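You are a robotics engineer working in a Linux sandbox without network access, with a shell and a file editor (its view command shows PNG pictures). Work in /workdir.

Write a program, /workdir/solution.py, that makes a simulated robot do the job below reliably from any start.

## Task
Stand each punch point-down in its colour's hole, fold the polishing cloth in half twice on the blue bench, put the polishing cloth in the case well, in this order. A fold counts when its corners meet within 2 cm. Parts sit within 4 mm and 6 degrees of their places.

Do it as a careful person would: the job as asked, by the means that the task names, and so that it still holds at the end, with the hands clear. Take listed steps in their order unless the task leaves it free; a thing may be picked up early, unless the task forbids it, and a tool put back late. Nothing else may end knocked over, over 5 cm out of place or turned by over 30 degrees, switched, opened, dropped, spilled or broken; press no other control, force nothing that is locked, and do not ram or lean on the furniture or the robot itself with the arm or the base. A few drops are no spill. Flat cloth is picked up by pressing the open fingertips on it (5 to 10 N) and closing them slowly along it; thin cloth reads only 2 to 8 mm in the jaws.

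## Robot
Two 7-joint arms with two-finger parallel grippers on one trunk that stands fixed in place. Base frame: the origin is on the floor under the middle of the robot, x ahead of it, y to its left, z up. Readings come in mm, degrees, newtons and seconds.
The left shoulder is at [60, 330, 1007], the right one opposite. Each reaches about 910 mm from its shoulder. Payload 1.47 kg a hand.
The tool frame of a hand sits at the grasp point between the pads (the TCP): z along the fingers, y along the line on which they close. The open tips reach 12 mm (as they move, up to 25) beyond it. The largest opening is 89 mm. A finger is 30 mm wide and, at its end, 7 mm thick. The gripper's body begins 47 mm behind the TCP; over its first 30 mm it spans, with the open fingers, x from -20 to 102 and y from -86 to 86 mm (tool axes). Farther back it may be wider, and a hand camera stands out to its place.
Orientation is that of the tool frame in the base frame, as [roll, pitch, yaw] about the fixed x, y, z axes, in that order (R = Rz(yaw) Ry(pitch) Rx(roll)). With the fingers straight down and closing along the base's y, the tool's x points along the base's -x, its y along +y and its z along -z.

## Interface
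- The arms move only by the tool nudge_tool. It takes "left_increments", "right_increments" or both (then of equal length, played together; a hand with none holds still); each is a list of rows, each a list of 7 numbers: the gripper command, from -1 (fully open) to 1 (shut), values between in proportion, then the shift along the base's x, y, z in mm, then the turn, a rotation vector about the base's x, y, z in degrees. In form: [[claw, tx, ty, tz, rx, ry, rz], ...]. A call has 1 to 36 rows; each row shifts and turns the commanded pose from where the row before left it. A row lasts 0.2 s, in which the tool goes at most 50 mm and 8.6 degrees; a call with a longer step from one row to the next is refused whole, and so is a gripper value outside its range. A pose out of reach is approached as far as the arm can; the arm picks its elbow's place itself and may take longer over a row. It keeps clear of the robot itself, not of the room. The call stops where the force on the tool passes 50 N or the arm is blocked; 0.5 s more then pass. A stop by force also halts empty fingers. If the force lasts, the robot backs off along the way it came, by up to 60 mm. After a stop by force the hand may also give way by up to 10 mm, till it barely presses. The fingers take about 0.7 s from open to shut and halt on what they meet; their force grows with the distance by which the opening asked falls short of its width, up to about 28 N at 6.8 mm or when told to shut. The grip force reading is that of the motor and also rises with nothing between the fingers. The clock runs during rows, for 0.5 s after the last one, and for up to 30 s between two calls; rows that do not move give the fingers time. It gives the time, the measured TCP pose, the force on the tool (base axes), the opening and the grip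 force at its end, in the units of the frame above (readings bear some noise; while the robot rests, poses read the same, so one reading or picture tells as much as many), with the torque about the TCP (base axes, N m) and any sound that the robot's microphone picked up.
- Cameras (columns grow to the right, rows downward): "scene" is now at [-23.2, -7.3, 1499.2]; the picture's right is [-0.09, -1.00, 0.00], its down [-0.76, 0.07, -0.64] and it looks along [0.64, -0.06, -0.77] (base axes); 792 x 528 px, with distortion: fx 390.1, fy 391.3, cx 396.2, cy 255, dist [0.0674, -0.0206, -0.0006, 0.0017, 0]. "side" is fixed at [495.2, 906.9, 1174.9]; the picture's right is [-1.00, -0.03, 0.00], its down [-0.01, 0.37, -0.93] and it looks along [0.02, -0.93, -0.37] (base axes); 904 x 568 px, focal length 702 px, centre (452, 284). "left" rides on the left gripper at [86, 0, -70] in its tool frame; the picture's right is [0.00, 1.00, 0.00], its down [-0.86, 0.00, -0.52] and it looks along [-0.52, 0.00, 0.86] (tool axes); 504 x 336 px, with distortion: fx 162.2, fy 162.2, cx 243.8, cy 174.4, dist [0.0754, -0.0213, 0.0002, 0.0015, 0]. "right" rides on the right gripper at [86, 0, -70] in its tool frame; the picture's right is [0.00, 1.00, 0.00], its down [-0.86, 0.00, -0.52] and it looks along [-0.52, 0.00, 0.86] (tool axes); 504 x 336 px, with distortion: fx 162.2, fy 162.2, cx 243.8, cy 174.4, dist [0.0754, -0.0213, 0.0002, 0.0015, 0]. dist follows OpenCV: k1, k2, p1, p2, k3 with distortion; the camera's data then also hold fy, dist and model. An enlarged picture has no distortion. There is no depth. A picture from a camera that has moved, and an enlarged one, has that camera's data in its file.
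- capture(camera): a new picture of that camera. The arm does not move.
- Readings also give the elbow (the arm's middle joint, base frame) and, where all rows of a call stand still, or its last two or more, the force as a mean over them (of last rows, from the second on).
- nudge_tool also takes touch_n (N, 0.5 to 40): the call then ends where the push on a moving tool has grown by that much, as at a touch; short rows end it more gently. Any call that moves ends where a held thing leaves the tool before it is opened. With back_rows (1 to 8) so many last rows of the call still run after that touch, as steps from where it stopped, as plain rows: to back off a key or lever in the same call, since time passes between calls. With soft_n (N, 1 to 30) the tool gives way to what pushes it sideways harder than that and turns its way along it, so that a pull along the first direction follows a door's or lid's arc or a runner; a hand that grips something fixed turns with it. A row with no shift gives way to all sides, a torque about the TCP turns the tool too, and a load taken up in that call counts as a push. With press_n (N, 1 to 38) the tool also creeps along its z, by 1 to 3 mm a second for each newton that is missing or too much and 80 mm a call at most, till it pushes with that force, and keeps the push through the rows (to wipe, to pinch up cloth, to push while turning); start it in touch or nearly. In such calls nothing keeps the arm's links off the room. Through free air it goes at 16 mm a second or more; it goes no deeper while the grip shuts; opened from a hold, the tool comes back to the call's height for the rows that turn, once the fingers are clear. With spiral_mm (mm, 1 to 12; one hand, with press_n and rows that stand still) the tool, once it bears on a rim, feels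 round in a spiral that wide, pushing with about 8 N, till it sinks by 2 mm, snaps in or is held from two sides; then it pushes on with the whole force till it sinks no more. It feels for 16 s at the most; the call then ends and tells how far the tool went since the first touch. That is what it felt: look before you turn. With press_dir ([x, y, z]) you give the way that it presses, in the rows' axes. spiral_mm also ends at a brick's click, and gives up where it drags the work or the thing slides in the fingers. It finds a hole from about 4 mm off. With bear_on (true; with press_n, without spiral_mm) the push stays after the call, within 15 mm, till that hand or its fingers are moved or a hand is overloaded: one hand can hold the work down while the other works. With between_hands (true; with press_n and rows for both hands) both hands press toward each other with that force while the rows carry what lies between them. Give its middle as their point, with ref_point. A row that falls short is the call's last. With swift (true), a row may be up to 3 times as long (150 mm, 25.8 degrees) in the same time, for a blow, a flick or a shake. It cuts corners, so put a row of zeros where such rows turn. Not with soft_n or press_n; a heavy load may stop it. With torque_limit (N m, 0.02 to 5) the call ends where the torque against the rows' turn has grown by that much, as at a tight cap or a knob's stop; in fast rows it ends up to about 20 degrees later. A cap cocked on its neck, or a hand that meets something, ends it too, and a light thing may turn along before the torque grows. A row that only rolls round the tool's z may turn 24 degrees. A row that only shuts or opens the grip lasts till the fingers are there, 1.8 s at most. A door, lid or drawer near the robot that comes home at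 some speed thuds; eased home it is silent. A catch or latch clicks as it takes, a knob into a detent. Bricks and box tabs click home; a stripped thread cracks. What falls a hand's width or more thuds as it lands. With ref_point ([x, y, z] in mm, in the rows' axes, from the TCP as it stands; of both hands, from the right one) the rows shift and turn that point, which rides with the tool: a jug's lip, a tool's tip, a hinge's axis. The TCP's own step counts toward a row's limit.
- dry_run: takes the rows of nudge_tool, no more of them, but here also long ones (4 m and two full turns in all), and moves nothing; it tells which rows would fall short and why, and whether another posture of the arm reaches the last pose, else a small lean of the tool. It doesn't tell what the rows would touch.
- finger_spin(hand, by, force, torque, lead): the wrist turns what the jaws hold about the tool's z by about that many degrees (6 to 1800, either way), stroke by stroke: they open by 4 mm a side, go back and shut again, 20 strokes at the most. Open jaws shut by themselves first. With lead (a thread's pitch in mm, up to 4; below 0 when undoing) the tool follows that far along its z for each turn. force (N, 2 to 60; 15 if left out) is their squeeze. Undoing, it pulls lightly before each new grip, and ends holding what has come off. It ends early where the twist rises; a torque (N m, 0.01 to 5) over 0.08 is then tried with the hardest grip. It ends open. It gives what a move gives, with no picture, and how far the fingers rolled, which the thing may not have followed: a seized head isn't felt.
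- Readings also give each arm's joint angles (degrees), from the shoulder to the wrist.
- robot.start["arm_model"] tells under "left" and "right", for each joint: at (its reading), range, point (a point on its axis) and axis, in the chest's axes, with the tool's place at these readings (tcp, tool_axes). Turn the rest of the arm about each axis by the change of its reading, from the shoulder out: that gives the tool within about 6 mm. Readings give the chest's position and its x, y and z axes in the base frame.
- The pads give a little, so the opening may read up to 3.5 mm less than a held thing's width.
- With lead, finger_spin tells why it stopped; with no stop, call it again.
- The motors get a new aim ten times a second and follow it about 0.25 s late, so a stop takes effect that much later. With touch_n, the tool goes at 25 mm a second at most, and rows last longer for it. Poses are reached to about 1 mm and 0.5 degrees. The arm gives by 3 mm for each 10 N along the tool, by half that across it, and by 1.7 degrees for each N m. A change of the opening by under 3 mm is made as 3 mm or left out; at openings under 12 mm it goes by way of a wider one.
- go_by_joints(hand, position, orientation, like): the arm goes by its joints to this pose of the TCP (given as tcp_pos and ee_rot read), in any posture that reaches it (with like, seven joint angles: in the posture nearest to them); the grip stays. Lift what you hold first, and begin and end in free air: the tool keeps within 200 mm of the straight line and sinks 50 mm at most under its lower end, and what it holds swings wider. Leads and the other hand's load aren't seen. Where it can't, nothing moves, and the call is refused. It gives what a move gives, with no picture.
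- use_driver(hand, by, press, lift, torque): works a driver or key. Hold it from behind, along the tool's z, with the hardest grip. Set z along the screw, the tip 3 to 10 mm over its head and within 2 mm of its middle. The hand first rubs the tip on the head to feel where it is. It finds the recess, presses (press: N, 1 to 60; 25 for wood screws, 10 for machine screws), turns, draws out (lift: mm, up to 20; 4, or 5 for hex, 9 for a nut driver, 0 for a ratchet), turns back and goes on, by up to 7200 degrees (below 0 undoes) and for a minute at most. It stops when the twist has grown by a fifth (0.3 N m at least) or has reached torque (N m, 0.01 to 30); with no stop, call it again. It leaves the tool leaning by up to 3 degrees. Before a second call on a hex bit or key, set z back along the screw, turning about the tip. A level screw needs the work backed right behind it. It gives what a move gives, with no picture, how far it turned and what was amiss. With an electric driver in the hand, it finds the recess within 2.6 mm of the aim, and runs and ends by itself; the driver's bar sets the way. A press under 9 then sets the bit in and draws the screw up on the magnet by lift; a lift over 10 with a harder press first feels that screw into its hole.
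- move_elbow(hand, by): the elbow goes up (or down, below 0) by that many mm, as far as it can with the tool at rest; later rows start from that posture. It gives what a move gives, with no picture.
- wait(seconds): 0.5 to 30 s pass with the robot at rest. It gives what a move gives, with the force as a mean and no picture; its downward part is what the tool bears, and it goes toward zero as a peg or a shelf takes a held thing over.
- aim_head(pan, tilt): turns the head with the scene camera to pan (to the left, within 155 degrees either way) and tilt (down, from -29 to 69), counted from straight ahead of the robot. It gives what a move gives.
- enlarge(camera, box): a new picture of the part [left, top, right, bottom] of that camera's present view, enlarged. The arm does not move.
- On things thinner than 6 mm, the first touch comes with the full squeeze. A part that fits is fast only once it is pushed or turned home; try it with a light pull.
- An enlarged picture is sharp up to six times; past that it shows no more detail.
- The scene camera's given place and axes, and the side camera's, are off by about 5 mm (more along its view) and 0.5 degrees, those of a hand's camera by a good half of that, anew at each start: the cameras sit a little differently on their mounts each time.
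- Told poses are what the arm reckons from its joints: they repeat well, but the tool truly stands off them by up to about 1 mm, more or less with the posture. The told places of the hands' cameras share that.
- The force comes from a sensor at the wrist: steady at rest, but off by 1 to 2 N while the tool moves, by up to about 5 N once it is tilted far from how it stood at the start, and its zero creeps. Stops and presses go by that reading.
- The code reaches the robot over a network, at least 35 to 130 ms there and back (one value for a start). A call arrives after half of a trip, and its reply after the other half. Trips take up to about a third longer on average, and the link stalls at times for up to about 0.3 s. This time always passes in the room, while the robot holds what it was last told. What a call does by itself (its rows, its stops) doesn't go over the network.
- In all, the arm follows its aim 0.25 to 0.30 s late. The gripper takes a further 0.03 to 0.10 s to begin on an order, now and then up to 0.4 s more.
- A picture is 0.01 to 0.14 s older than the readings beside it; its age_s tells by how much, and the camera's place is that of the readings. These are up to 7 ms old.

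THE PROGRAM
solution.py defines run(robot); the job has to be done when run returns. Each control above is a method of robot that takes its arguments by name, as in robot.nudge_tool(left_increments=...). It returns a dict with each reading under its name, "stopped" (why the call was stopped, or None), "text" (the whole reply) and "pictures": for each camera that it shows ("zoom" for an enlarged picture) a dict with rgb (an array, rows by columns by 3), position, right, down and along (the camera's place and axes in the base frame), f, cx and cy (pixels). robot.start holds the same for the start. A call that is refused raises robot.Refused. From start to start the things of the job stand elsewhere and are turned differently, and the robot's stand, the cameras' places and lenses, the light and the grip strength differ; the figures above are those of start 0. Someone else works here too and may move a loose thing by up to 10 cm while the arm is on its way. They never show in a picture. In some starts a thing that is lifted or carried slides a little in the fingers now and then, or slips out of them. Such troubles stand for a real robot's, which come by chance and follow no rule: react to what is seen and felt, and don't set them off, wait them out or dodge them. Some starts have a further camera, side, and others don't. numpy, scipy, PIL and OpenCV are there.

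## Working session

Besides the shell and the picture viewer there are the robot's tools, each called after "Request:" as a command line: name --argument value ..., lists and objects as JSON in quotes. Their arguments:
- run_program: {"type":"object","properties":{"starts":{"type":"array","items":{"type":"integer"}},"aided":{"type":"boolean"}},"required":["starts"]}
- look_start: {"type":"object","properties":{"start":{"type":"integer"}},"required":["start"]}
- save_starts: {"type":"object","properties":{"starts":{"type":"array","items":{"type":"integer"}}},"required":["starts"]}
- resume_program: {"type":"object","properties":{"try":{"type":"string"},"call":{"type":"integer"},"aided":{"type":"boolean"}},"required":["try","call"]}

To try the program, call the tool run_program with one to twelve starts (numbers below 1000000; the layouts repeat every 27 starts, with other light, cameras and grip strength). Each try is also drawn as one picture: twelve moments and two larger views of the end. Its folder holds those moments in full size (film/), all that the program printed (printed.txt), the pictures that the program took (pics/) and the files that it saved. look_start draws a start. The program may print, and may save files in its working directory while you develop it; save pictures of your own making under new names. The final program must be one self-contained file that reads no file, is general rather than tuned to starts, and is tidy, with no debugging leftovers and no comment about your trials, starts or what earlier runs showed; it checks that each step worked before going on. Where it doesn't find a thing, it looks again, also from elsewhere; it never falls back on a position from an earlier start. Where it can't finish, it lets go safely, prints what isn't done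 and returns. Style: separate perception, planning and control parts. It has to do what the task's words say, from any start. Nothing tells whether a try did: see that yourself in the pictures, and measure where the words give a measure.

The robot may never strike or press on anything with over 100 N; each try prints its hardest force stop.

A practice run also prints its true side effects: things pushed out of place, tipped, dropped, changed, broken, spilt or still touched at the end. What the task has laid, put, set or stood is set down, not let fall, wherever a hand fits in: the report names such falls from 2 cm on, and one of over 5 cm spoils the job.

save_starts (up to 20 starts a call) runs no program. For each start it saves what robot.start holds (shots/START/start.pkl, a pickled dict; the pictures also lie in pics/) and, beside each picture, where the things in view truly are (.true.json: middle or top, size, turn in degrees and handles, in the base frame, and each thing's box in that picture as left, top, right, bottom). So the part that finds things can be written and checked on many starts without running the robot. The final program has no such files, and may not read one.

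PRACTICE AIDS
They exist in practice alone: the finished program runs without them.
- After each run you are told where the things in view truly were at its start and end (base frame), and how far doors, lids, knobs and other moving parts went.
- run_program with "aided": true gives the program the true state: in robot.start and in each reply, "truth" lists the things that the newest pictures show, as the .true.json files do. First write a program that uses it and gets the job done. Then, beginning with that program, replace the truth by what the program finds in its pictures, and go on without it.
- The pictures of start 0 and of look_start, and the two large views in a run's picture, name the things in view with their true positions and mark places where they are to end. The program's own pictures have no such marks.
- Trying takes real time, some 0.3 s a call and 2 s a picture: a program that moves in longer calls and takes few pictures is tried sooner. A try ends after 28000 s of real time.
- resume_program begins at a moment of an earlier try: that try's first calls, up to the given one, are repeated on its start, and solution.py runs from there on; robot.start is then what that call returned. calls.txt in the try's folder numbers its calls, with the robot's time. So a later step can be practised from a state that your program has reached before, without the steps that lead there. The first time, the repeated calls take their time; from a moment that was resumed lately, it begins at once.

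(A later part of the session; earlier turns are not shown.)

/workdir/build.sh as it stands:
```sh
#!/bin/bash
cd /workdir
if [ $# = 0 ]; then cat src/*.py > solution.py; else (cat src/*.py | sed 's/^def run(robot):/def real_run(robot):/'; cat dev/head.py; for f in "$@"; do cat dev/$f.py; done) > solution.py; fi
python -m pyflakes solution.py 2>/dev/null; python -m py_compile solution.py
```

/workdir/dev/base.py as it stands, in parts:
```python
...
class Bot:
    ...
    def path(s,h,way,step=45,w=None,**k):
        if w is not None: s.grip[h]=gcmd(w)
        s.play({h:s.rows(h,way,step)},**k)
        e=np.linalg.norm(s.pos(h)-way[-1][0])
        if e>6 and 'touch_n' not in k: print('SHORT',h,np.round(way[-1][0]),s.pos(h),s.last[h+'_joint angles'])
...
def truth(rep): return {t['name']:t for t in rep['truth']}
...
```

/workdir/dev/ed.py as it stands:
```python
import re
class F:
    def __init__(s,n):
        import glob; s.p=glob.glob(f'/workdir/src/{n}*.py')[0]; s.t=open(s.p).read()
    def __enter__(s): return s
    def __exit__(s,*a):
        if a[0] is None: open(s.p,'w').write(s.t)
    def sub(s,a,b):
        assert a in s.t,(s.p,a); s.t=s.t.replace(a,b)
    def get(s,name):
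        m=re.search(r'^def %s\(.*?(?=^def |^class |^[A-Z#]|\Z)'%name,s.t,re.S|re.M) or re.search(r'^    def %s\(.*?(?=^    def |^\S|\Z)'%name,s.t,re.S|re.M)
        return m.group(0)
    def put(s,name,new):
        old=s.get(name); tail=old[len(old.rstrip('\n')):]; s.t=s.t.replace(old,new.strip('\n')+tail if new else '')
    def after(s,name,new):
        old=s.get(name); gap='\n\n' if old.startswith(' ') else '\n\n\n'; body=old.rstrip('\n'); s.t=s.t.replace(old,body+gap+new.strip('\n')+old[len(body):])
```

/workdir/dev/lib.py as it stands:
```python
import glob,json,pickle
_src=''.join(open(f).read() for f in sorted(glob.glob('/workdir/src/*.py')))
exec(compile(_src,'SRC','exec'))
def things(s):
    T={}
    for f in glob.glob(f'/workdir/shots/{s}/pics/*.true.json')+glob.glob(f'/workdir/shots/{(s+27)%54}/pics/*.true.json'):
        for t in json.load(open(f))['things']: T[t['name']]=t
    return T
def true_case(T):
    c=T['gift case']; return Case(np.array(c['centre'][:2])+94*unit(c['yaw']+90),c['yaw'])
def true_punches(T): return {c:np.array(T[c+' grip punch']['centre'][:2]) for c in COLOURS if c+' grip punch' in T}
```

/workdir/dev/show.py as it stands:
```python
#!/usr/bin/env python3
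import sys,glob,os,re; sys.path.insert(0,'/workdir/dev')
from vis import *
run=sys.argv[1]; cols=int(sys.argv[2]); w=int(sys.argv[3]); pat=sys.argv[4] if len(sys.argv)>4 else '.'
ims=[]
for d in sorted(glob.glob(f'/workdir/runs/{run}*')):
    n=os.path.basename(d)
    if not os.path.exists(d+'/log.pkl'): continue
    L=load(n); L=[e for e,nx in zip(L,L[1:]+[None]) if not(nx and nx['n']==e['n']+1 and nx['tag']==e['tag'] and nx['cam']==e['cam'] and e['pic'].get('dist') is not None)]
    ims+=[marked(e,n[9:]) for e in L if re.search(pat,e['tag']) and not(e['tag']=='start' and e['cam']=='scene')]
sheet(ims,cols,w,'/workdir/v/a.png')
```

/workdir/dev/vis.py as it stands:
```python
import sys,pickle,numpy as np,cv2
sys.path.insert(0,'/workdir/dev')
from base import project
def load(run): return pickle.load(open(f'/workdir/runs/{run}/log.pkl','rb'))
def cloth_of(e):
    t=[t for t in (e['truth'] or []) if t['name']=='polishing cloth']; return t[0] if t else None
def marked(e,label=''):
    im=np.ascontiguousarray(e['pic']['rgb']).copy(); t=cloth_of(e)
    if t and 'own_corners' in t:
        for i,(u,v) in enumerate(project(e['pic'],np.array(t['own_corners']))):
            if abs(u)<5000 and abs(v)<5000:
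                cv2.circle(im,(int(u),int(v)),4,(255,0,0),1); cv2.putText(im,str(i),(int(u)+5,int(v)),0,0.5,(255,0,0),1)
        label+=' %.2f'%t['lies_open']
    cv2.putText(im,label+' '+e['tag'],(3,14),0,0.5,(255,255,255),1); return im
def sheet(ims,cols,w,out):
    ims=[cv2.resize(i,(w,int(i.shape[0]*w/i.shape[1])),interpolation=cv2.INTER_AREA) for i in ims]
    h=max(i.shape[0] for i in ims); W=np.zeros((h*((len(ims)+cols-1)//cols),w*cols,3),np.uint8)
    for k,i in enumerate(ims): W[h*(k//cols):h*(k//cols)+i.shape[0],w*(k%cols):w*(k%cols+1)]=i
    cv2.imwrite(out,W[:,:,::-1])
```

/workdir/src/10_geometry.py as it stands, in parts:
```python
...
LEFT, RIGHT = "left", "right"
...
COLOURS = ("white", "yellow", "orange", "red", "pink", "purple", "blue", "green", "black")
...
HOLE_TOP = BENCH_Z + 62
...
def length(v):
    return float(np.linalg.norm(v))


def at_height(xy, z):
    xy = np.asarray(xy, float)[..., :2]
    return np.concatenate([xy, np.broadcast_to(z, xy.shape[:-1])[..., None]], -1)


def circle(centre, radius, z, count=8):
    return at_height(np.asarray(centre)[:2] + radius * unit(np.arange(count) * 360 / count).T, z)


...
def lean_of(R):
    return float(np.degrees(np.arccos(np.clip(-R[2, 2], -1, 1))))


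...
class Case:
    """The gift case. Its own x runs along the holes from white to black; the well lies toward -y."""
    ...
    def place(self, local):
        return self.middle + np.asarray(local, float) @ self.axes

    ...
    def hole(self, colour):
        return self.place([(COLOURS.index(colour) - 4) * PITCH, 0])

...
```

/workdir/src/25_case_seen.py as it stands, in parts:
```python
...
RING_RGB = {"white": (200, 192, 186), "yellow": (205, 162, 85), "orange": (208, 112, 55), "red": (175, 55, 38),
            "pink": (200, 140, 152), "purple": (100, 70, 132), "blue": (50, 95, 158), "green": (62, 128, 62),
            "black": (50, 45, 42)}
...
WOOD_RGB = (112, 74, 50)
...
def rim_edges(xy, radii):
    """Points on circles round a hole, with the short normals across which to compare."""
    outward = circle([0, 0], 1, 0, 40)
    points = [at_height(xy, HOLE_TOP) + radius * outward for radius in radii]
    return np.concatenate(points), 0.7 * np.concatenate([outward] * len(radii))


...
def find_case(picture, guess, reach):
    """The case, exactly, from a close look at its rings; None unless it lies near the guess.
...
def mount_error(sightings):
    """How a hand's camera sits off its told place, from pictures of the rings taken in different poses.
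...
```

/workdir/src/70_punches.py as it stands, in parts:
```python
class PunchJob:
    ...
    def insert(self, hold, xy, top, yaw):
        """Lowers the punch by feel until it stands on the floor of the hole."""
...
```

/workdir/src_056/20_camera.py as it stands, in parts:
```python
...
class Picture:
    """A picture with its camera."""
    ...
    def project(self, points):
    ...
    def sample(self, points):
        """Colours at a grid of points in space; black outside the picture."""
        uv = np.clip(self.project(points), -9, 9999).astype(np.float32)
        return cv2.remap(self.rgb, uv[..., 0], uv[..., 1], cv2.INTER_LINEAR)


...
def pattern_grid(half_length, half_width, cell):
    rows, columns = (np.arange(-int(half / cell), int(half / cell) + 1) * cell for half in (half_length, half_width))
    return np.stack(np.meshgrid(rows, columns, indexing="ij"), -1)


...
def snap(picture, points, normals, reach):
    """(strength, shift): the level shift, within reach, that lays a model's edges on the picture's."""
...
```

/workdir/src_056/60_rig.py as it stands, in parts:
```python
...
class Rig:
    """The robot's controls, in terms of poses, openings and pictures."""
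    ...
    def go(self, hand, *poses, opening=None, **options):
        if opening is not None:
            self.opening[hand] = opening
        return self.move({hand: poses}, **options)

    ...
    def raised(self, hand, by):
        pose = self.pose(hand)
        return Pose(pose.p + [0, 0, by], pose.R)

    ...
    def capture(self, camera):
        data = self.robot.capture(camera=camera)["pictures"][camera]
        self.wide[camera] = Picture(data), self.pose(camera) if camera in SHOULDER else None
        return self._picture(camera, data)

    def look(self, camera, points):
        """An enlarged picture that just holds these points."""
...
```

Request:
resume_program --try "057_start88" --call 214 --aided true

```text
start 88: the program ran to its end; ended at 385 s after 7 calls; force stops 0; side effects: none; picture: runs/058_start88/film.png
truly, at the start (base frame, mm): gift case middle [696.0, 9.0, 771.0], turned 66.0 degrees; white grip punch middle [578.0, -247.0, 802.0], turned -80.0 degrees; yellow grip punch middle [456.0, -267.0, 804.0], turned -80.0 degrees; orange grip punch middle [639.0, -236.0, 806.0], turned -80.0 degrees; red grip punch middle [517.0, -257.0, 808.0], turned -80.0 degrees; pink grip punch middle [670.0, -231.0, 810.0], turned -80.0 degrees; purple grip punch middle [425.0, -273.0, 812.0], turned -80.0 degrees; blue grip punch middle [548.0, -252.0, 814.0], turned -80.0 degrees; green grip punch middle [609.0, -241.0, 816.0], turned -80.0 degrees; black grip punch middle [487.0, -262.0, 818.0], turned -80.0 degrees; polishing cloth middle [580.0, 359.0, 758.0], its own corners [[605.0, 430.0, 741.0], [689.0, 337.0, 754.0], [635.0, 257.0, 741.0], [503.0, 365.0, 743.0]], 37% lying open; blue bench top [755.0,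 150.0, 740.0], turned -90.0 degrees; case well top [713.0, 1.0, 746.0], turned 66.0 degrees; tempering block middle [548.0, -252.0, 771.0], turned 10.0 degrees
truly, at the end (base frame, mm): gift case middle [696.0, 9.0, 771.0], turned 66.0 degrees; white grip punch middle [559.0, -65.0, 802.0], turned -40.0 degrees; yellow grip punch middle [572.0, -38.0, 804.0], turned -39.0 degrees; orange grip punch middle [670.0, -231.0, 806.0], turned -37.0 degrees; red grip punch middle [598.0, 19.0, 808.0], turned -39.0 degrees; pink grip punch middle [611.0, 48.0, 810.0], turned -40.0 degrees; purple grip punch middle [624.0, 76.0, 812.0], turned -47.0 degrees; blue grip punch middle [636.0, 104.0, 814.0], turned -47.0 degrees; green grip punch middle [649.0, 132.0, 816.0], turned -41.0 degrees; black grip punch middle [662.0, 161.0, 818.0], turned -54.0 degrees; polishing cloth middle [580.0, 359.0, 758.0], its own corners [[605.0, 430.0, 741.0], [689.0, 337.0, 754.0], [635.0, 257.0, 741.0], [503.0, 365.0, 743.0]], 37% lying open; blue bench top [755.0, 150.0, 740.0], turned -90.0 degrees; case well top [713.0, 1.0, 746.0], turned 66.0 degrees; tempering block middle [548.0, -252.0, 771.0], turned 10.0 degrees
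#1 375 orange Hold(pitch=0, offset=0, depth=34, inset=0.0)
nudge_tool  #2 379.3 r [670.1, -229.6, 906.1] F [0.1, -0.3, -0.3] w 29.6 0.1
#4 379  hover [0.2, -0.7]
nudge_tool  #5 382.8 r [670.6, -232.6, 855.1] F [0.1, -0.3, 0.2] w 29.6 0.1
nudge_tool  #6 383.8 r [670.5, -231.7, 856.0] F [-0.3, 0.9, 0.2] w 11.8 27.4
nudge_tool stopped in row 3 (right hand): the held thing left the tool; #7 385.0 r [669.5, -232.9, 927.7] F [0.0, -0.2, -0.6] w 0.0 22.6
False {'name': 'orange grip punch', 'centre': [670.0, -231.0, 806.0], 'size': [12.0, 12.0, 120.0], 'yaw': -37.0, 'tilt': 1, 'foot_top_z': [746.0, 866.0]}
sim 385.0 real 19 calls 7
```

Request:
resume_program --try "057_start88" --call 112 --aided true

```text
start 88: the program ran to its end; ended at 195 s after 14 calls; force stops 0; side effects: none; picture: runs/059_start88/film.png
truly, at the start (base frame, mm): gift case middle [696.0, 9.0, 771.0], turned 66.0 degrees; white grip punch middle [578.0, -247.0, 802.0], turned -80.0 degrees; yellow grip punch middle [456.0, -267.0, 804.0], turned -80.0 degrees; orange grip punch middle [639.0, -236.0, 806.0], turned -80.0 degrees; red grip punch middle [517.0, -257.0, 808.0], turned -80.0 degrees; pink grip punch middle [670.0, -231.0, 810.0], turned -80.0 degrees; purple grip punch middle [425.0, -273.0, 812.0], turned -80.0 degrees; blue grip punch middle [548.0, -252.0, 814.0], turned -80.0 degrees; green grip punch middle [609.0, -241.0, 816.0], turned -80.0 degrees; black grip punch middle [487.0, -262.0, 818.0], turned -80.0 degrees; polishing cloth middle [580.0, 359.0, 758.0], its own corners [[605.0, 430.0, 741.0], [689.0, 337.0, 754.0], [635.0, 257.0, 741.0], [503.0, 365.0, 743.0]], 37% lying open; blue bench top [755.0, 150.0, 740.0], turned -90.0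 degrees; case well top [713.0, 1.0, 746.0], turned 66.0 degrees; tempering block middle [548.0, -252.0, 771.0], turned 10.0 degrees
truly, at the end (base frame, mm): gift case middle [696.0, 9.0, 771.0], turned 66.0 degrees; white grip punch middle [578.0, -247.0, 802.0], turned -80.0 degrees; yellow grip punch middle [456.0, -267.0, 804.0], turned -80.0 degrees; orange grip punch middle [585.0, -9.0, 806.0], turned -40.0 degrees; red grip punch middle [598.0, 19.0, 808.0], turned -39.0 degrees; pink grip punch middle [611.0, 48.0, 810.0], turned -40.0 degrees; purple grip punch middle [624.0, 76.0, 812.0], turned -47.0 degrees; blue grip punch middle [636.0, 104.0, 814.0], turned -47.0 degrees; green grip punch middle [649.0, 132.0, 816.0], turned -41.0 degrees; black grip punch middle [662.0, 161.0, 818.0], turned -54.0 degrees; polishing cloth middle [580.0, 359.0, 758.0], its own corners [[605.0, 430.0, 741.0], [689.0, 337.0, 754.0], [635.0, 257.0, 741.0], [503.0, 365.0, 743.0]], 37% lying open; blue bench top [755.0, 150.0, 740.0], turned -90.0 degrees; case well top [713.0, 1.0, 746.0], turned 66.0 degrees; tempering block middle [548.0, -252.0, 771.0], turned 10.0 degrees
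#1 178 orange Hold(pitch=0, offset=0, depth=34, inset=0.0)
nudge_tool  #2 180.7 r [639.6, -236.6, 905.3] F [-0.1, 0.0, -0.2] w 30.0 0.1
#4 181  hover [0.5, -0.6]
nudge_tool  #5 183.4 r [639.4, -236.7, 857.0] F [-0.1, 0.1, 0.0] w 30.0 0.1
nudge_tool  #6 184.7 r [639.3, -236.5, 857.2] F [-0.1, 0.4, 0.2] w 12.2 28.5
nudge_tool  #7 185.8 r [638.9, -236.2, 928.9] F [-0.2, -0.1, -1.1] w 12.2 27.3
nudge_tool  #8 187.9 r [587.3, -9.7, 929.3] F [0.5, -0.1, -0.9] w 12.2 28.1
#9 188  over [-0.6, -0.1] true foot 818.0 tilt 1
nudge_tool  #10 188.8 r [583.4, -8.6, 923.2] F [0.0, -0.2, -1.0] w 12.2 28.0
nudge_tool  #11 192.1 r [585.5, -8.8, 857.2] F [-2.2, -0.4, 3.9] w 12.2 27.8
#11 192  insert 0.2 [-2.2, -0.2, 4.9]
nudge_tool  #12 193.5 r [585.6, -8.8, 857.2] F [0.1, -0.2, 0.3] w 18.6 0.1
nudge_tool  #13 194.5 r [585.3, -10.3, 911.7] F [0.3, 0.1, -0.8] w 18.6 0.1
#14 194  done [1.6, 0.0] orange
True {'name': 'orange grip punch', 'centre': [585.0, -9.0, 806.0], 'size': [12.0, 12.0, 120.0], 'yaw': -40.0, 'tilt': 0, 'foot_top_z': [746.0, 866.0]}
sim 194.5 real 39 calls 14
```

```bash
cd /workdir; python - <<'E'
import pickle,numpy as np
C=pickle.load(open('runs/059_start88/calls.pkl','rb'))
cmd=None;prev=None
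for c in C:
    m=np.array(c['r']['right_tcp_pos'])
    if 'right_increments' in c['k']:
        d=np.array(c['k']['right_increments'])[:,1:4].sum(0)
        if prev is not None:
            cmd=(prev if cmd is None else cmd)+d
            print(c['n'],'meas-cum',(m-cmd).round(1),'meas-(prev+d)',(m-prev-d).round(1),c['r']['stopped'] and c['r']['stopped'][:40], d.round(1))
            if c['r']['stopped']: cmd=m
    prev=m
print(C[3]['r']['text'])
E
```

```text
5 meas-cum [-0.1 -0.1  0. ] meas-(prev+d) [-0.1 -0.1  0. ] None [ -0.1   0.  -48.3]
6 meas-cum [-0.2  0.1  0.2] meas-(prev+d) [-0.1  0.2  0.2] None [0. 0. 0.]
7 meas-cum [-0.8  0.5  0.1] meas-(prev+d) [-0.6  0.4 -0.1] None [ 0.2 -0.1 71.8]
8 meas-cum [0.9 0.1 0.4] meas-(prev+d) [ 1.7 -0.4  0.3] None [-5.330e+01  2.269e+02  1.000e-01]
10 meas-cum [-0.7  0.8  0.6] meas-(prev+d) [-1.6  0.8  0.2] None [-2.3  0.3 -6.3]
11 meas-cum [-0.2  1.4  3.8] meas-(prev+d) [0.5 0.6 3.2] None [  1.6  -0.8 -69.2]
12 meas-cum [-0.1  1.4  3.8] meas-(prev+d) [0.1 0.  0. ] None [0. 0. 0.]
13 meas-cum [ 0.2  0.4 -0.5] meas-(prev+d) [ 0.3 -0.9 -4.3] None [-0.6 -0.6 58.8]
time_s: 185.8
left_tcp_pos: [330.1, 560.2, 1100.1]
left_ee_rot: [179.9, 0.2, 19.9]
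left_contact_force: [0.4, 0.0, -0.2]
left_moment: [0.01, 0.06, 0.01]
left_gripper_width: 88.9
left_finger_force: 0.1
left_joint angles: [-17.7, -24.7, -17.4, 117.7, -7.2, 86.3, -13.3]
left_elbow: [-18.1, 321.9, 1294.1]
right_tcp_pos: [638.9, -236.2, 928.9]
right_ee_rot: [179.8, 0.1, 9.8]
right_contact_force: [-0.2, -0.1, -1.1]
right_moment: [0.01, -0.04, 0.0]
right_gripper_width: 12.2
right_finger_force: 27.3
right_joint angles: [29.1, 26.2, -24.5, 90.9, 11.3, 65.6, -7.7]
right_elbow: [221.0, -265.0, 1248.9]
right joints allow a turn about the tool's z of: [200.0, -180.0]
chest position: [0.2, 0.1, 1007.0]
chest axes: [[1.0, 0.0, -0.0001], [0.0, 1.0, 0.0], [0.0001, 0.0, 1.0]]
head pan, tilt: [-9.5, 52.5]
```

```bash
cd /workdir; cat > dev/g1.py <<'E'

def trial(S):
    global VERBOSE,SHOW
    VERBOSE=True; SHOW=RIGHT; rig=Rig(S); rig.opening[RIGHT]=0; rig.mount_error[RIGHT]=np.array([-0.4, 0.2, -6.3, -0.1, 0.1, 0.0])
    for i in range(2):
        rig.capture(RIGHT); print(S.truth['orange grip punch'],S.last['right_tcp_pos'],S.last['right_ee_rot'],S.last['right_contact_force'],S.last['right_moment'])
        rig.look(RIGHT,circle([585.6,-9.3],25,HOLE_TOP))
        rig.go(RIGHT,rig.raised(RIGHT,10))
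E
./build.sh g1
```

```text
(no output)
```

Request:
resume_program --try "057_start88" --call 121 --aided true

```text
start 88: the program ran to its end; ended at 193 s after 6 calls; force stops 0; side effects: ps punch2 is still touched; picture: runs/060_start88/film.png
truly, at the start (base frame, mm): gift case middle [696.0, 9.0, 771.0], turned 66.0 degrees; white grip punch middle [578.0, -247.0, 802.0], turned -80.0 degrees; yellow grip punch middle [456.0, -267.0, 804.0], turned -80.0 degrees; orange grip punch middle [639.0, -236.0, 806.0], turned -80.0 degrees; red grip punch middle [517.0, -257.0, 808.0], turned -80.0 degrees; pink grip punch middle [670.0, -231.0, 810.0], turned -80.0 degrees; purple grip punch middle [425.0, -273.0, 812.0], turned -80.0 degrees; blue grip punch middle [548.0, -252.0, 814.0], turned -80.0 degrees; green grip punch middle [609.0, -241.0, 816.0], turned -80.0 degrees; black grip punch middle [487.0, -262.0, 818.0], turned -80.0 degrees; polishing cloth middle [580.0, 359.0, 758.0], its own corners [[605.0, 430.0, 741.0], [689.0, 337.0, 754.0], [635.0, 257.0, 741.0], [503.0, 365.0, 743.0]], 37% lying open; blue bench top [755.0, 150.0, 740.0], turned -90.0 degrees; case well top [713.0, 1.0, 746.0], turned 66.0 degrees; tempering block middle [548.0, -252.0, 771.0], turned 10.0 degrees
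truly, at the end (base frame, mm): gift case middle [696.0, 9.0, 771.0], turned 66.0 degrees; white grip punch middle [578.0, -247.0, 802.0], turned -80.0 degrees; yellow grip punch middle [456.0, -267.0, 804.0], turned -80.0 degrees; orange grip punch middle [575.0, -3.0, 881.0], turned -40.0 degrees; red grip punch middle [598.0, 19.0, 808.0], turned -39.0 degrees; pink grip punch middle [611.0, 48.0, 810.0], turned -40.0 degrees; purple grip punch middle [624.0, 76.0, 812.0], turned -47.0 degrees; blue grip punch middle [636.0, 104.0, 814.0], turned -47.0 degrees; green grip punch middle [649.0, 132.0, 816.0], turned -41.0 degrees; black grip punch middle [662.0, 161.0, 818.0], turned -54.0 degrees; polishing cloth middle [580.0, 359.0, 758.0], its own corners [[605.0, 430.0, 741.0], [689.0, 337.0, 754.0], [635.0, 257.0, 741.0], [503.0, 365.0, 743.0]], 37% lying open; blue bench top [755.0, 150.0, 740.0], turned -90.0 degrees; case well top [713.0, 1.0, 746.0], turned 66.0 degrees; tempering block middle [548.0, -252.0, 771.0], turned 10.0 degrees
{'name': 'orange grip punch', 'centre': [576.0, -2.0, 862.0], 'size': [12.0, 12.0, 120.0], 'yaw': -40.0, 'tilt': 0, 'foot_top_z': [802.0, 922.0]} [576.5, -1.5, 913.4] [179.9, 0.2, 50.6] [-0.1, -0.1, 0.0] [0.04, -0.02, 0.01]
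nudge_tool  #3 192.4 r [575.7, -2.9, 922.8] F [0.1, -0.4, -1.1] w 12.2 28.0
{'name': 'orange grip punch', 'centre': [576.0, -3.0, 872.0], 'size': [12.0, 12.0, 120.0], 'yaw': -40.0, 'tilt': 0, 'foot_top_z': [812.0, 932.0]} [575.7, -2.9, 922.8] [179.9, 0.2, 50.6] [0.1, -0.4, -1.1] [0.05, 0.01, 0.0]
nudge_tool  #6 193.3 r [575.6, -2.7, 932.6] F [0.1, -0.1, -1.3] w 12.2 27.6
sim 193.3 real 8 calls 6
```

```bash
cd /workdir; python dev/show.py 060 2 700
```

```text
(no output)
```

View /workdir/v/a.png

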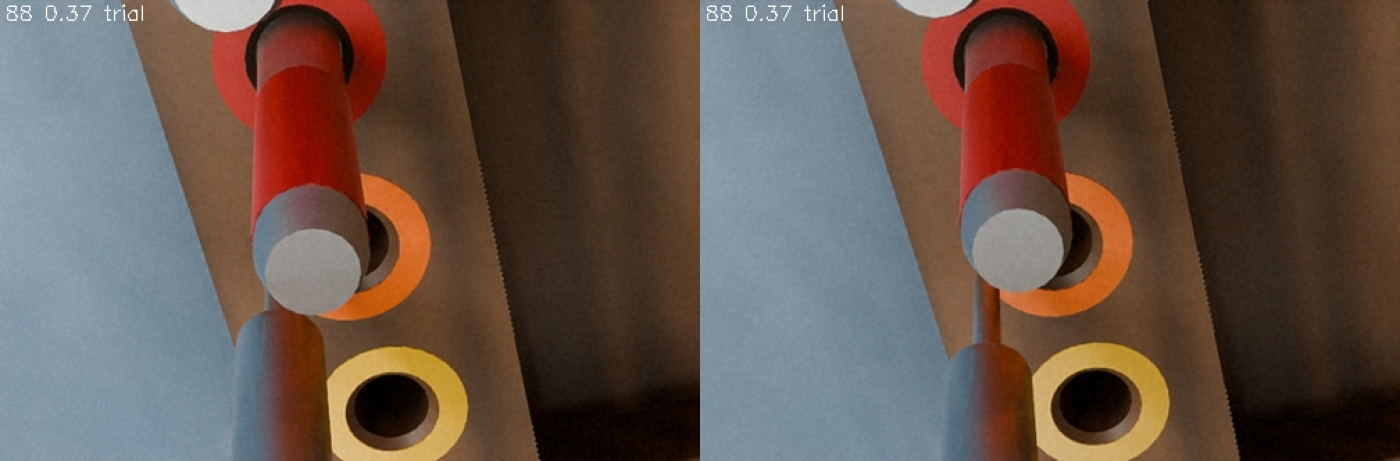

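```bash
cd /workdir; cat > /tmp/h1.py <<'E'
exec(open('/workdir/dev/lib.py').read())
import os
def note(*a): pass
def ring_contrast(picture,colour,places):
    own=np.sqrt(np.add(RING_RGB[colour],12.))-np.sqrt(np.add(WOOD_RGB,12.))
    def shade(radius): return np.sqrt(picture.sample(at_height(places,HOLE_TOP)[:,None]+circle([0,0],radius,0,40))+12)@own/(own@own)
    a,b,c,d=(shade(r) for r in (7.0,8.5,11.8,13.5))
    return np.clip(2*np.minimum(b-a,c-d),0,1).mean(-1) if colour!='black' else np.clip(2*(c-d),0,1).mean(-1)
def ring2(picture,colour,places):
    own=np.sqrt(np.add(RING_RGB[colour],12.))-np.sqrt(np.add(WOOD_RGB,12.))
    def shade(radius): return np.sqrt(picture.sample(at_height(places,HOLE_TOP)[:,None]+circle([0,0],radius,0,40))+12)@own/(own@own)
    b,c,d=(shade(r) for r in (8.7,11.7,13.5))
    return np.clip(2*(np.minimum(b,c)-d-abs(b-c)),0,1).mean(-1)
P=[]
if not os.path.exists('/tmp/place.pkl'):
  for d in sorted(glob.glob('/workdir/runs/*')):
    r=os.path.basename(d)
    try: L=pickle.load(open(d+'/log.pkl','rb'))
    except Exception: continue
    T={}
    for e in L:
        if not isinstance(e,dict) or 'truth' not in e: break
        T.update({t['name']:t for t in e['truth'] or []})
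        if 'gift case' in T and e['pic'].get('dist') is None and (e['tag']=='place' or r[:3]=='060'):
            tc=true_case(T); p=Picture(e['pic']); k=min(COLOURS,key=lambda k:length(p.project(at_height(tc.hole(k),HOLE_TOP))-p.size/2)); P.append((r,e['n'],e['pic'],k,tc.hole(k)))
  pickle.dump(P,open('/tmp/place.pkl','wb'))
P=pickle.load(open('/tmp/place.pkl','rb')); print(len(P))
for f in (ring_contrast,ring2):
  R=[]
  for r,n,pic,k,h in P:
    p=Picture(pic); g=h+pattern_grid(16,16,.5).reshape(-1,2); s=f(p,k,g); i=s.argmax(); far=np.linalg.norm(g-g[i],axis=1)>4
    R.append((s[i],s[far].max(),length(g[i]-h),k,r,n))
  R.sort(key=lambda x:x[0]-x[1]); print(f.__name__,'worst err',max(x[2] for x in R),'max false',max(x[1] for x in R)); [print('  %.2f %.2f %.1f'%x[:3],*x[3:]) for x in R[:7]]
E
python /tmp/h1.py
```

```text
102
ring_contrast worst err 15.532224567009067 max false 0.3961703815954004
  0.43 0.39 15.5 black 023_start11 23
  0.45 0.18 1.1 white 054_start60 133
  0.50 0.23 3.8 green 056_start63 134
  0.51 0.23 4.3 purple 056_start63 158
  0.47 0.17 0.5 orange 060_start88 2
  0.49 0.19 3.6 blue 056_start63 146
  0.51 0.21 1.0 yellow 057_start88 145
ring2 worst err 15.532224567009067 max false 0.3824503844048779
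  0.34 0.34 15.5 black 023_start11 23
  0.52 0.38 1.6 white 054_start60 133
  0.45 0.28 1.1 yellow 057_start88 145
  0.54 0.33 2.7 white 023_start47 119
  0.52 0.26 4.5 purple 056_start63 158
  0.63 0.37 4.3 orange 056_start63 264
  0.58 0.29 4.1 pink 056_start63 170
```

```bash
cd /workdir; cat > /tmp/h2.py <<'E'
exec(open('/workdir/dev/lib.py').read())
def note(*a): pass
def shades(picture,colour,places):
    own=np.sqrt(np.add(RING_RGB[colour],12.))-np.sqrt(np.add(WOOD_RGB,12.))
    def shade(radius): return np.sqrt(picture.sample(at_height(places,HOLE_TOP)[:,None]+circle([0,0],radius,0,40))+12)@own/(own@own)
    return [shade(r) for r in (7.0,8.5,11.8,13.5)]
V=dict(mn=lambda a,b,c,d:np.clip(2*np.minimum(b-a,c-d),0,1).mean(-1),avg=lambda a,b,c,d:(np.clip(2*(b-a),0,1)+np.clip(2*(c-d),0,1)).mean(-1)/2,out=lambda a,b,c,d:np.clip(2*(c-d),0,1).mean(-1),
 o2=lambda a,b,c,d:np.clip(2*(np.minimum(b,c)-d),0,1).mean(-1))
P=pickle.load(open('/tmp/place.pkl','rb')); R={k:[] for k in V}
for r,n,pic,k,h in P:
    if (r,n)==('023_start11',23): cv2.imwrite('v/a.png',pic['rgb'][...,::-1]); continue
    p=Picture(pic); g=h+pattern_grid(16,16,.5).reshape(-1,2); sh=shades(p,k,g)
    for name,f in V.items():
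        s=f(*sh); i=s.argmax(); far=np.linalg.norm(g-g[i],axis=1)>4; R[name].append((s[i],s[far].max(),length(g[i]-h),k,r,n))
for name,Q in R.items():
  Q.sort(key=lambda x:x[0]-x[1]); print(name,'worst err %.1f'%max(x[2] for x in Q),'max false %.2f'%max(x[1] for x in Q),'min true %.2f'%min(x[0] for x in Q)); [print('  %.2f %.2f %.1f'%x[:3],*x[3:]) for x in Q[:4]]
E
python /tmp/h2.py
```

```text
mn worst err 5.6 max false 0.28 min true 0.30
  0.30 0.19 3.8 black 023_start5 23
  0.30 0.17 4.0 black 057_start93 40
  0.35 0.21 3.5 black 056_start63 122
  0.31 0.17 3.2 black 057_start88 40
avg worst err 6.1 max false 0.45 min true 0.56
  0.63 0.45 2.2 white 054_start60 133
  0.56 0.34 4.0 black 057_start93 40
  0.56 0.32 3.6 black 057_start88 40
  0.57 0.32 3.2 white 023_start47 119
out worst err 7.6 max false 0.63 min true 0.52
  0.68 0.63 7.6 white 054_start60 133
  0.63 0.54 3.2 white 023_start47 119
  0.66 0.55 4.7 orange 056_start63 264
  0.60 0.44 4.7 pink 056_start63 170
o2 worst err 6.0 max false 0.63 min true 0.51
  0.63 0.63 2.2 white 054_start60 133
  0.59 0.47 2.2 white 023_start47 119
  0.68 0.54 2.5 yellow 023_start47 107
  0.65 0.51 4.7 orange 056_start63 264
```

View /workdir/v/a.png

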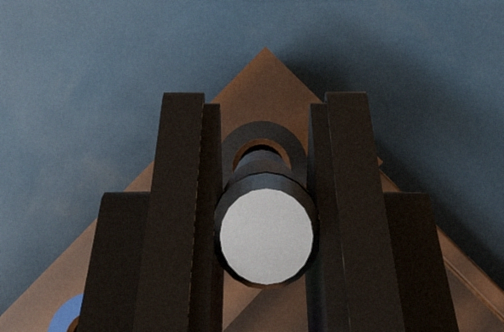

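```bash
cd /workdir; python - <<'E'
import pickle,glob,os,numpy as np
for d in sorted(glob.glob('runs/*')):
    try: L=pickle.load(open(d+'/log.pkl','rb'))
    except Exception: continue
    out=[]
    for e in L:
        if isinstance(e,dict) and e.get('tag')=='place' and e.get('truth'):
            out+=['%d/%d'%(t['foot_top_z'][0]-818,t['tilt']) for t in e['truth'] if 'punch' in t['name'] and t['foot_top_z'][0]>760]
    if out: print(os.path.basename(d),*out)
E
python - <<'E'
import sys; sys.path.insert(0,'/workdir/dev')
from ed import F
with F('25') as f:
    f.put('find_hole','''
def ring_contrast(picture, colour, places):
    """0 to 1 for each place: how plainly the wood gives way to that colour at both edges of a ring round it."""
    own = np.sqrt(np.add(RING_RGB[colour], 12.0)) - np.sqrt(np.add(WOOD_RGB, 12.0))

    def shade(radius):
        seen = picture.sample(at_height(places, HOLE_TOP)[:, None] + circle([0, 0], radius, 0, 40))
        return np.sqrt(seen + 12) @ own / (own @ own)

    steps = [shade(radius + side) - shade(radius - side) for radius, side in zip(Case.RING, (0.8, -0.8))]
    return np.clip(2 * np.array(steps), 0, 1).mean((0, 2))


def find_hole(picture, colour, near, reach):
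    """The middle of that colour's ring, if it lies within reach of `near`."""
    places = near + pattern_grid(reach, reach, 0.5).reshape(-1, 2)
    contrast = ring_contrast(picture, colour, places)
    rough = places[np.argmax(contrast)]
    return rough + snap(picture, *rim_edges(rough, Case.RING), 0)[1] if contrast.max() > 0.5 else None
''')
    f.sub('if (xy := find_hole(picture, colour, case.hole(colour), 2.0)) is not None]','if (xy := find_hole(picture, colour, case.hole(colour), 2.0)) is not None]')
E
cat > /tmp/h3.py <<'E'
exec(open('/workdir/dev/lib.py').read())
def note(*a): pass
import os
for r in ('057_start88','057_start93','057_start99','056_start58','056_start63'):
    L=[e for e in pickle.load(open(f'runs/{r}/log.pkl','rb')) if e['tag']=='view_rings' and e['pic'].get('dist') is None]; out=[]
    for e in L[:6]:
        p=Picture(e['pic']); c=find_case(p,true_case({t['name']:t for t in e['truth']}),40)
        out.append('%.2f'%min(ring_contrast(p,k,c.hole(k)+pattern_grid(2,2,.5).reshape(-1,2)).max() for k in COLOURS)+'/%d'%sum(find_hole(p,k,c.hole(k),2) is not None for k in COLOURS))
    print(r,out)
E
python /tmp/h3.py
```

```text
023_start11 1/0 0/1 0/0 0/0 1/1 0/1 0/1 0/1 0/0
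023_start47 -1/0 0/0 1/0 0/1 0/0 -1/1 2/0 2/0 1/0
023_start5 -1/0
054_start60 0/0 0/0 2/1 0/1 0/1 1/1 1/1 0/1 1/1
054_start62 0/0 0/0 0/0 0/0 2/0 2/0 -1/1 0/1 1/1 -1/1
055_start55 2/0 0/1 0/0
055_start57 0/0 1/0 1/1
055_start64 0/1 2/1 0/0
056_start56 1/1 0/1 -1/1 2/1 0/0
056_start58 -1/0 0/0 0/0 -1/0 1/1 0/0 -1/0 1/1 0/0
056_start63 0/1 1/0 -1/0 -1/1 0/0 0/0 -1/0 -1/1 0/0
057_start88 1/1 0/0 -1/0 -1/0 0/1 1/0 0/2 16/35 -2/0 -18/90 2/1 -18/90 -4/2
057_start93 0/1 1/1 2/1 0/1 2/1 -2/1 -1/0 -1/1 0/1
057_start99 0/0 0/1 -1/0 -1/0 0/0 0/1 1/1 1/0 0/1
059_start88 0/1
057_start88 ['0.55/9', '0.67/9', '0.57/9', '0.48/8', '0.63/9', '0.57/9']
057_start93 ['0.44/8', '0.41/8', '0.50/9', '0.28/8', '0.47/8', '0.75/9']
057_start99 ['0.50/8', '0.50/9', '0.62/9', '0.38/8', '0.34/8', '0.66/9']
056_start58 ['0.74/9', '0.50/8', '0.78/9', '0.37/8', '0.48/8', '0.69/9']
056_start63 ['0.65/9', '0.48/8', '0.60/9', '0.47/8', '0.49/8', '0.66/9']
```

```bash
cd /workdir; ls -la --time-style=full-iso runs/057_start88/printed.txt runs/058_start88/solution.py runs/058_start88/printed.txt runs/059_start88/printed.txt runs/060_start88/printed.txt dev/g1.py
```

```text
-rw-r--r-- 1 agent agent    457 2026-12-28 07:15:32.927700575 +0000 dev/g1.py
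-rw-r--r-- 1 agent agent   4352 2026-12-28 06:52:28.691642191 +0000 runs/057_start88/printed.txt
-rw-r--r-- 1 agent agent    632 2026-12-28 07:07:12.403320284 +0000 runs/058_start88/printed.txt
-rw-r--r-- 1 agent agent 108352 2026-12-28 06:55:47.481453320 +0000 runs/058_start88/solution.py
-rw-r--r-- 1 agent agent   1072 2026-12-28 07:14:38.281370210 +0000 runs/059_start88/printed.txt
-rw-r--r-- 1 agent agent    623 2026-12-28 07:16:35.849402842 +0000 runs/060_start88/printed.txt
```

```bash
cd /workdir; python - <<'E'
import sys; sys.path.insert(0,'dev')
from vis import *
from lib import *
import os
for d in sorted(glob.glob('runs/*')):
    r=os.path.basename(d)
    try: L=load(r)
    except Exception: continue
    for e in L:
        if isinstance(e,dict) and e.get('tag') in('glance_at_case','peek') and cloth_of(e) and e['pic'].get('dist') is None:
            s=e['state']; h=[h for h in ('left','right') if 2<s[h+'_gripper_width']<20]
            if len(h)!=1: continue
            h=h[0]; R=Rotation.from_euler('xyz',s[h+'_ee_rot'],degrees=True).as_matrix(); tip=np.array(s[h+'_tcp_pos'])+25*R[:,2]
            K=np.array(cloth_of(e)['own_corners'])-tip; y=R[:,1].copy(); y[2]=0; y/=length(y); x=np.cross([0,0,-1.],y)*-1
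            if K[:,2].max()>-60: continue
            print(r,e['n'],h,'w',s[h+'_gripper_width'],'lean %.0f'%lean_of(R),'Rz',(R[:,2]@x).round(2),(R[:,2]@y).round(2),[(int(k@x),int(k@y),int(k[2])) for k in K],'top',int(cloth_of(e)['top_z']-tip[2]),cloth_of(e).get('foot_top_z'))
print(cloth_of(e) or '')
E
```

```text
049_start11 20 left w 5.2 lean 32 Rz 0.13 -0.51 [(71, 10, -124), (78, -1, -116), (62, 22, -116), (72, 17, -121)] top 25 None
050_start0 20 left w 4.0 lean 0 Rz 0.0 -0.01 [(61, 5, -123), (59, 4, -135), (59, 0, -132), (64, -7, -126)] top 23 None
051_start8 27 right w 13.1 lean 12 Rz 0.19 -0.09 [(85, 21, -88), (82, 14, -114), (64, -9, -89), (61, -14, -93)] top 34 None
057_start88 396 right w 5.3 lean 37 Rz 0.4 -0.46 [(102, 5, -102), (99, 0, -97), (87, 14, -99), (98, 17, -101)] top 41 None
057_start93 265 left w 4.8 lean 26 Rz 0.41 0.17 [(58, -47, -118), (44, -53, -116), (92, -18, -93), (72, -37, -111)] top 28 None
057_start99 289 left w 4.8 lean 24 Rz -0.04 0.41 [(60, 20, -116), (67, 11, -129), (63, 8, -131), (56, 5, -126)] top 21 None
{'name': 'polishing cloth', 'centre': [580.0, 359.0, 758.0], 'corners': [[466.0, 365.0, 741.0], [529.0, 258.0, 747.0], [689.0, 337.0, 754.0], [618.0, 450.0, 741.0]], 'top_z': 796.0, 'own_corners': [[605.0, 430.0, 741.0], [689.0, 337.0, 754.0], [635.0, 257.0, 741.0], [503.0, 365.0, 743.0]], 'lies_open': 0.37}
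```

```bash
cd /workdir; ls; wc -l src/*.py; cat build.sh; cat dev/head.py
```

```text
__pycache__
build.sh
dev
pics
runs
shots
solution.py
src
src_027
src_030
src_031
src_053
src_056
start0
v
   174 src/10_geometry.py
   119 src/20_camera.py
   221 src/25_case_seen.py
    84 src/27_fallen_seen.py
   132 src/30_cloth_seen.py
    62 src/50_plan_reach.py
    72 src/52_plan_punch.py
   107 src/53_plan_rescue.py
   217 src/54_plan_cloth.py
   143 src/60_rig.py
   207 src/62_bench.py
   123 src/68_rescue.py
   173 src/70_punches.py
   112 src/72_handling.py
   180 src/74_cloth.py
    23 src/90_run.py
  2149 total
#!/bin/bash
cd /workdir
if [ $# = 0 ]; then cat src/*.py > solution.py; else (cat src/*.py | sed 's/^def run(robot):/def real_run(robot):/'; cat dev/head.py; for f in "$@"; do cat dev/$f.py; done) > solution.py; fi
python -m pyflakes solution.py 2>/dev/null; python -m py_compile solution.py


# ---- DEV ----
import pickle, time, sys, re, traceback
VERBOSE=False; SHOW=None
class Spy:
    def __init__(s, robot):
        s.r=robot; s.Refused=robot.Refused; s.log=[]; s.t0=time.time(); s.tag=''; s.truth={}; s.n=0; s.calls=[]
        s.start=robot.start if 'left_tcp_pos' in robot.start else robot.wait(seconds=0.5); s.last=s.start; s.note(robot.start)
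    def note(s,r):
        for t in r.get('truth') or []: s.truth[t['name']]=t
    def __getattr__(s,name):
        def call(**k):
            r=getattr(s.r,name)(**k); s.note(r); s.n+=1
            if 'left_tcp_pos' in r:
                s.last=r; s.calls.append(dict(n=s.n,name=name,k=k,who=[f.name for f in traceback.extract_stack()][-7:-1],r={a:b for a,b in r.items() if a not in('pictures','arm_model')}))
                if SHOW: s.show(SHOW,name+' '+str(r['stopped'] or '')[:60])
                if r['stopped'] and 'touch_n' not in k and 'held thing' not in r['stopped']: print('STOPPED',s.n,r['time_s'],r['stopped'][:150])
            if name in('capture','enlarge'):
                f=sys._getframe(1); names=[]
                while f: names.append(f.f_code.co_name); f=f.f_back
                who=next((n for n in names if n not in('capture','look','call','<listcomp>','<lambda>','look_from_above','view_cloth','locate_cloth','shove','_picture')),'')
                s.log.append(dict(tag=(s.tag or who),n=s.n,cam=k['camera'],pic=list(r['pictures'].values())[0],truth=r.get('truth'),state={a:b for a,b in s.last.items() if a not in('pictures','truth','text','arm_model')}))
            return r
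        return call
    def show(s,h,tag=''):
        L=s.last; print(tag,'#%d'%s.n,L['time_s'],h[0],L[h+'_tcp_pos'],'F',L[h+'_contact_force'],'w',L[h+'_gripper_width'],L[h+'_finger_force'])
    def save(s): pickle.dump(s.log,open('log.pkl','wb')); pickle.dump(s.calls,open('calls.pkl','wb'))
def true_case(T):
    c=T['gift case']; return Case(np.array(c['centre'][:2])+94*unit(c['yaw']+90),c['yaw'])
def true_punches(T): return {c:np.array(T[c+' grip punch']['centre'][:2]) for c in COLOURS if c+' grip punch' in T}
def run(robot):
    global S
    S=Spy(robot)
    try: trial(S)
    except Failed as e: print('FAILED',e)
    finally: S.save(); print('sim',S.last['time_s'],'real %.0f'%(time.time()-S.t0),'calls',S.n)
def note(*a):
    out=[]; t=S.truth.get('polishing cloth')
    if a[0].startswith('cloth') and t:
        K=np.array(t['own_corners']); D=sorted(round(length(K[i]-K[j])) for i in range(4) for j in range(i))
        a=a+('| open %.2f top %d'%(t['lies_open'],t['top_z']-740),'d',D if D[0]<30 else [D[0],D[-2],D[-1]], ' '.join('%d,%d,%d'%(k[0],k[1],k[2]-740) for k in K) if D[-1]<60 else [int(k[2]-740) for k in K] if t['lies_open']>.9 or D[0]<30 else '', t['centre'] if 'well' in a[0] else '')
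    for x in a:
        if a[0] in (" hover"," insert"," done"," over") and not VERBOSE and not any(v is None for v in a) or a[0] in COLOURS and not VERBOSE: return
        if a[0] in ('lies',' upright') and isinstance(x,str) and x+' grip punch' in S.truth: t=S.truth[x+' grip punch']; out.append('[true %s tilt %s]'%(t['centre'],t['tilt']))
        if isinstance(x,str) and x in COLOURS and x+' grip punch' in S.truth and a[0]==' over':
            t=S.truth[x+' grip punch']; out.append('true foot %s tilt %s'%(t['foot_top_z'][0],t['tilt']))
        elif isinstance(x,np.ndarray): out.append(str(x.round(1).tolist()))
        elif isinstance(x,float): out.append('%.1f'%x)
        elif isinstance(x,tuple): out.append(re.sub(r'np.float64\((-?\d+\.\d)\d*\)|(\.\d)\d+',r'\1\2',str(x)))
        else: out.append(str(x))
    print('#%d %.0f'%(S.n,S.last['time_s']),*out)
def peek(h):
    L=S.last; S.tag='peek'; p=np.array(L[h+'_tcp_pos']); w=Picture(S.r.start['pictures']['scene']) if 'pictures' in S.r.start and 'scene' in S.r.start['pictures'] else Picture(S.capture(camera='scene')['pictures']['scene'])
    S.enlarge(camera='scene',box=[int(e) for e in w.frame(np.r_[circle(p,90,p[2]),circle(p,170 if p[2]>900 else 90,740)])]); S.tag=''

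def known_bench(S,rig):
    S.capture(camera='scene'); T=S.truth; b=Bench(rig); b.case=true_case(T); k=T['tempering block']; P=true_punches(T)
    b.edge=T['blue bench']['top'][0]-423 if 'top' in T['blue bench'] else T['blue bench']['centre'][0]-423
    b.placed=[c for c in P if length(P[c]-b.case.hole(c))<5]; mid=np.array(k['centre'][:2])
    b.rack=Rack(mid,k['yaw'],{c:P[c] for c in P if length(P[c]-mid)<130})
    for h in SHOULDER: rig.opening[h]=0 if rig.squeeze(h)>10 else rig.width(h)
    return b
```

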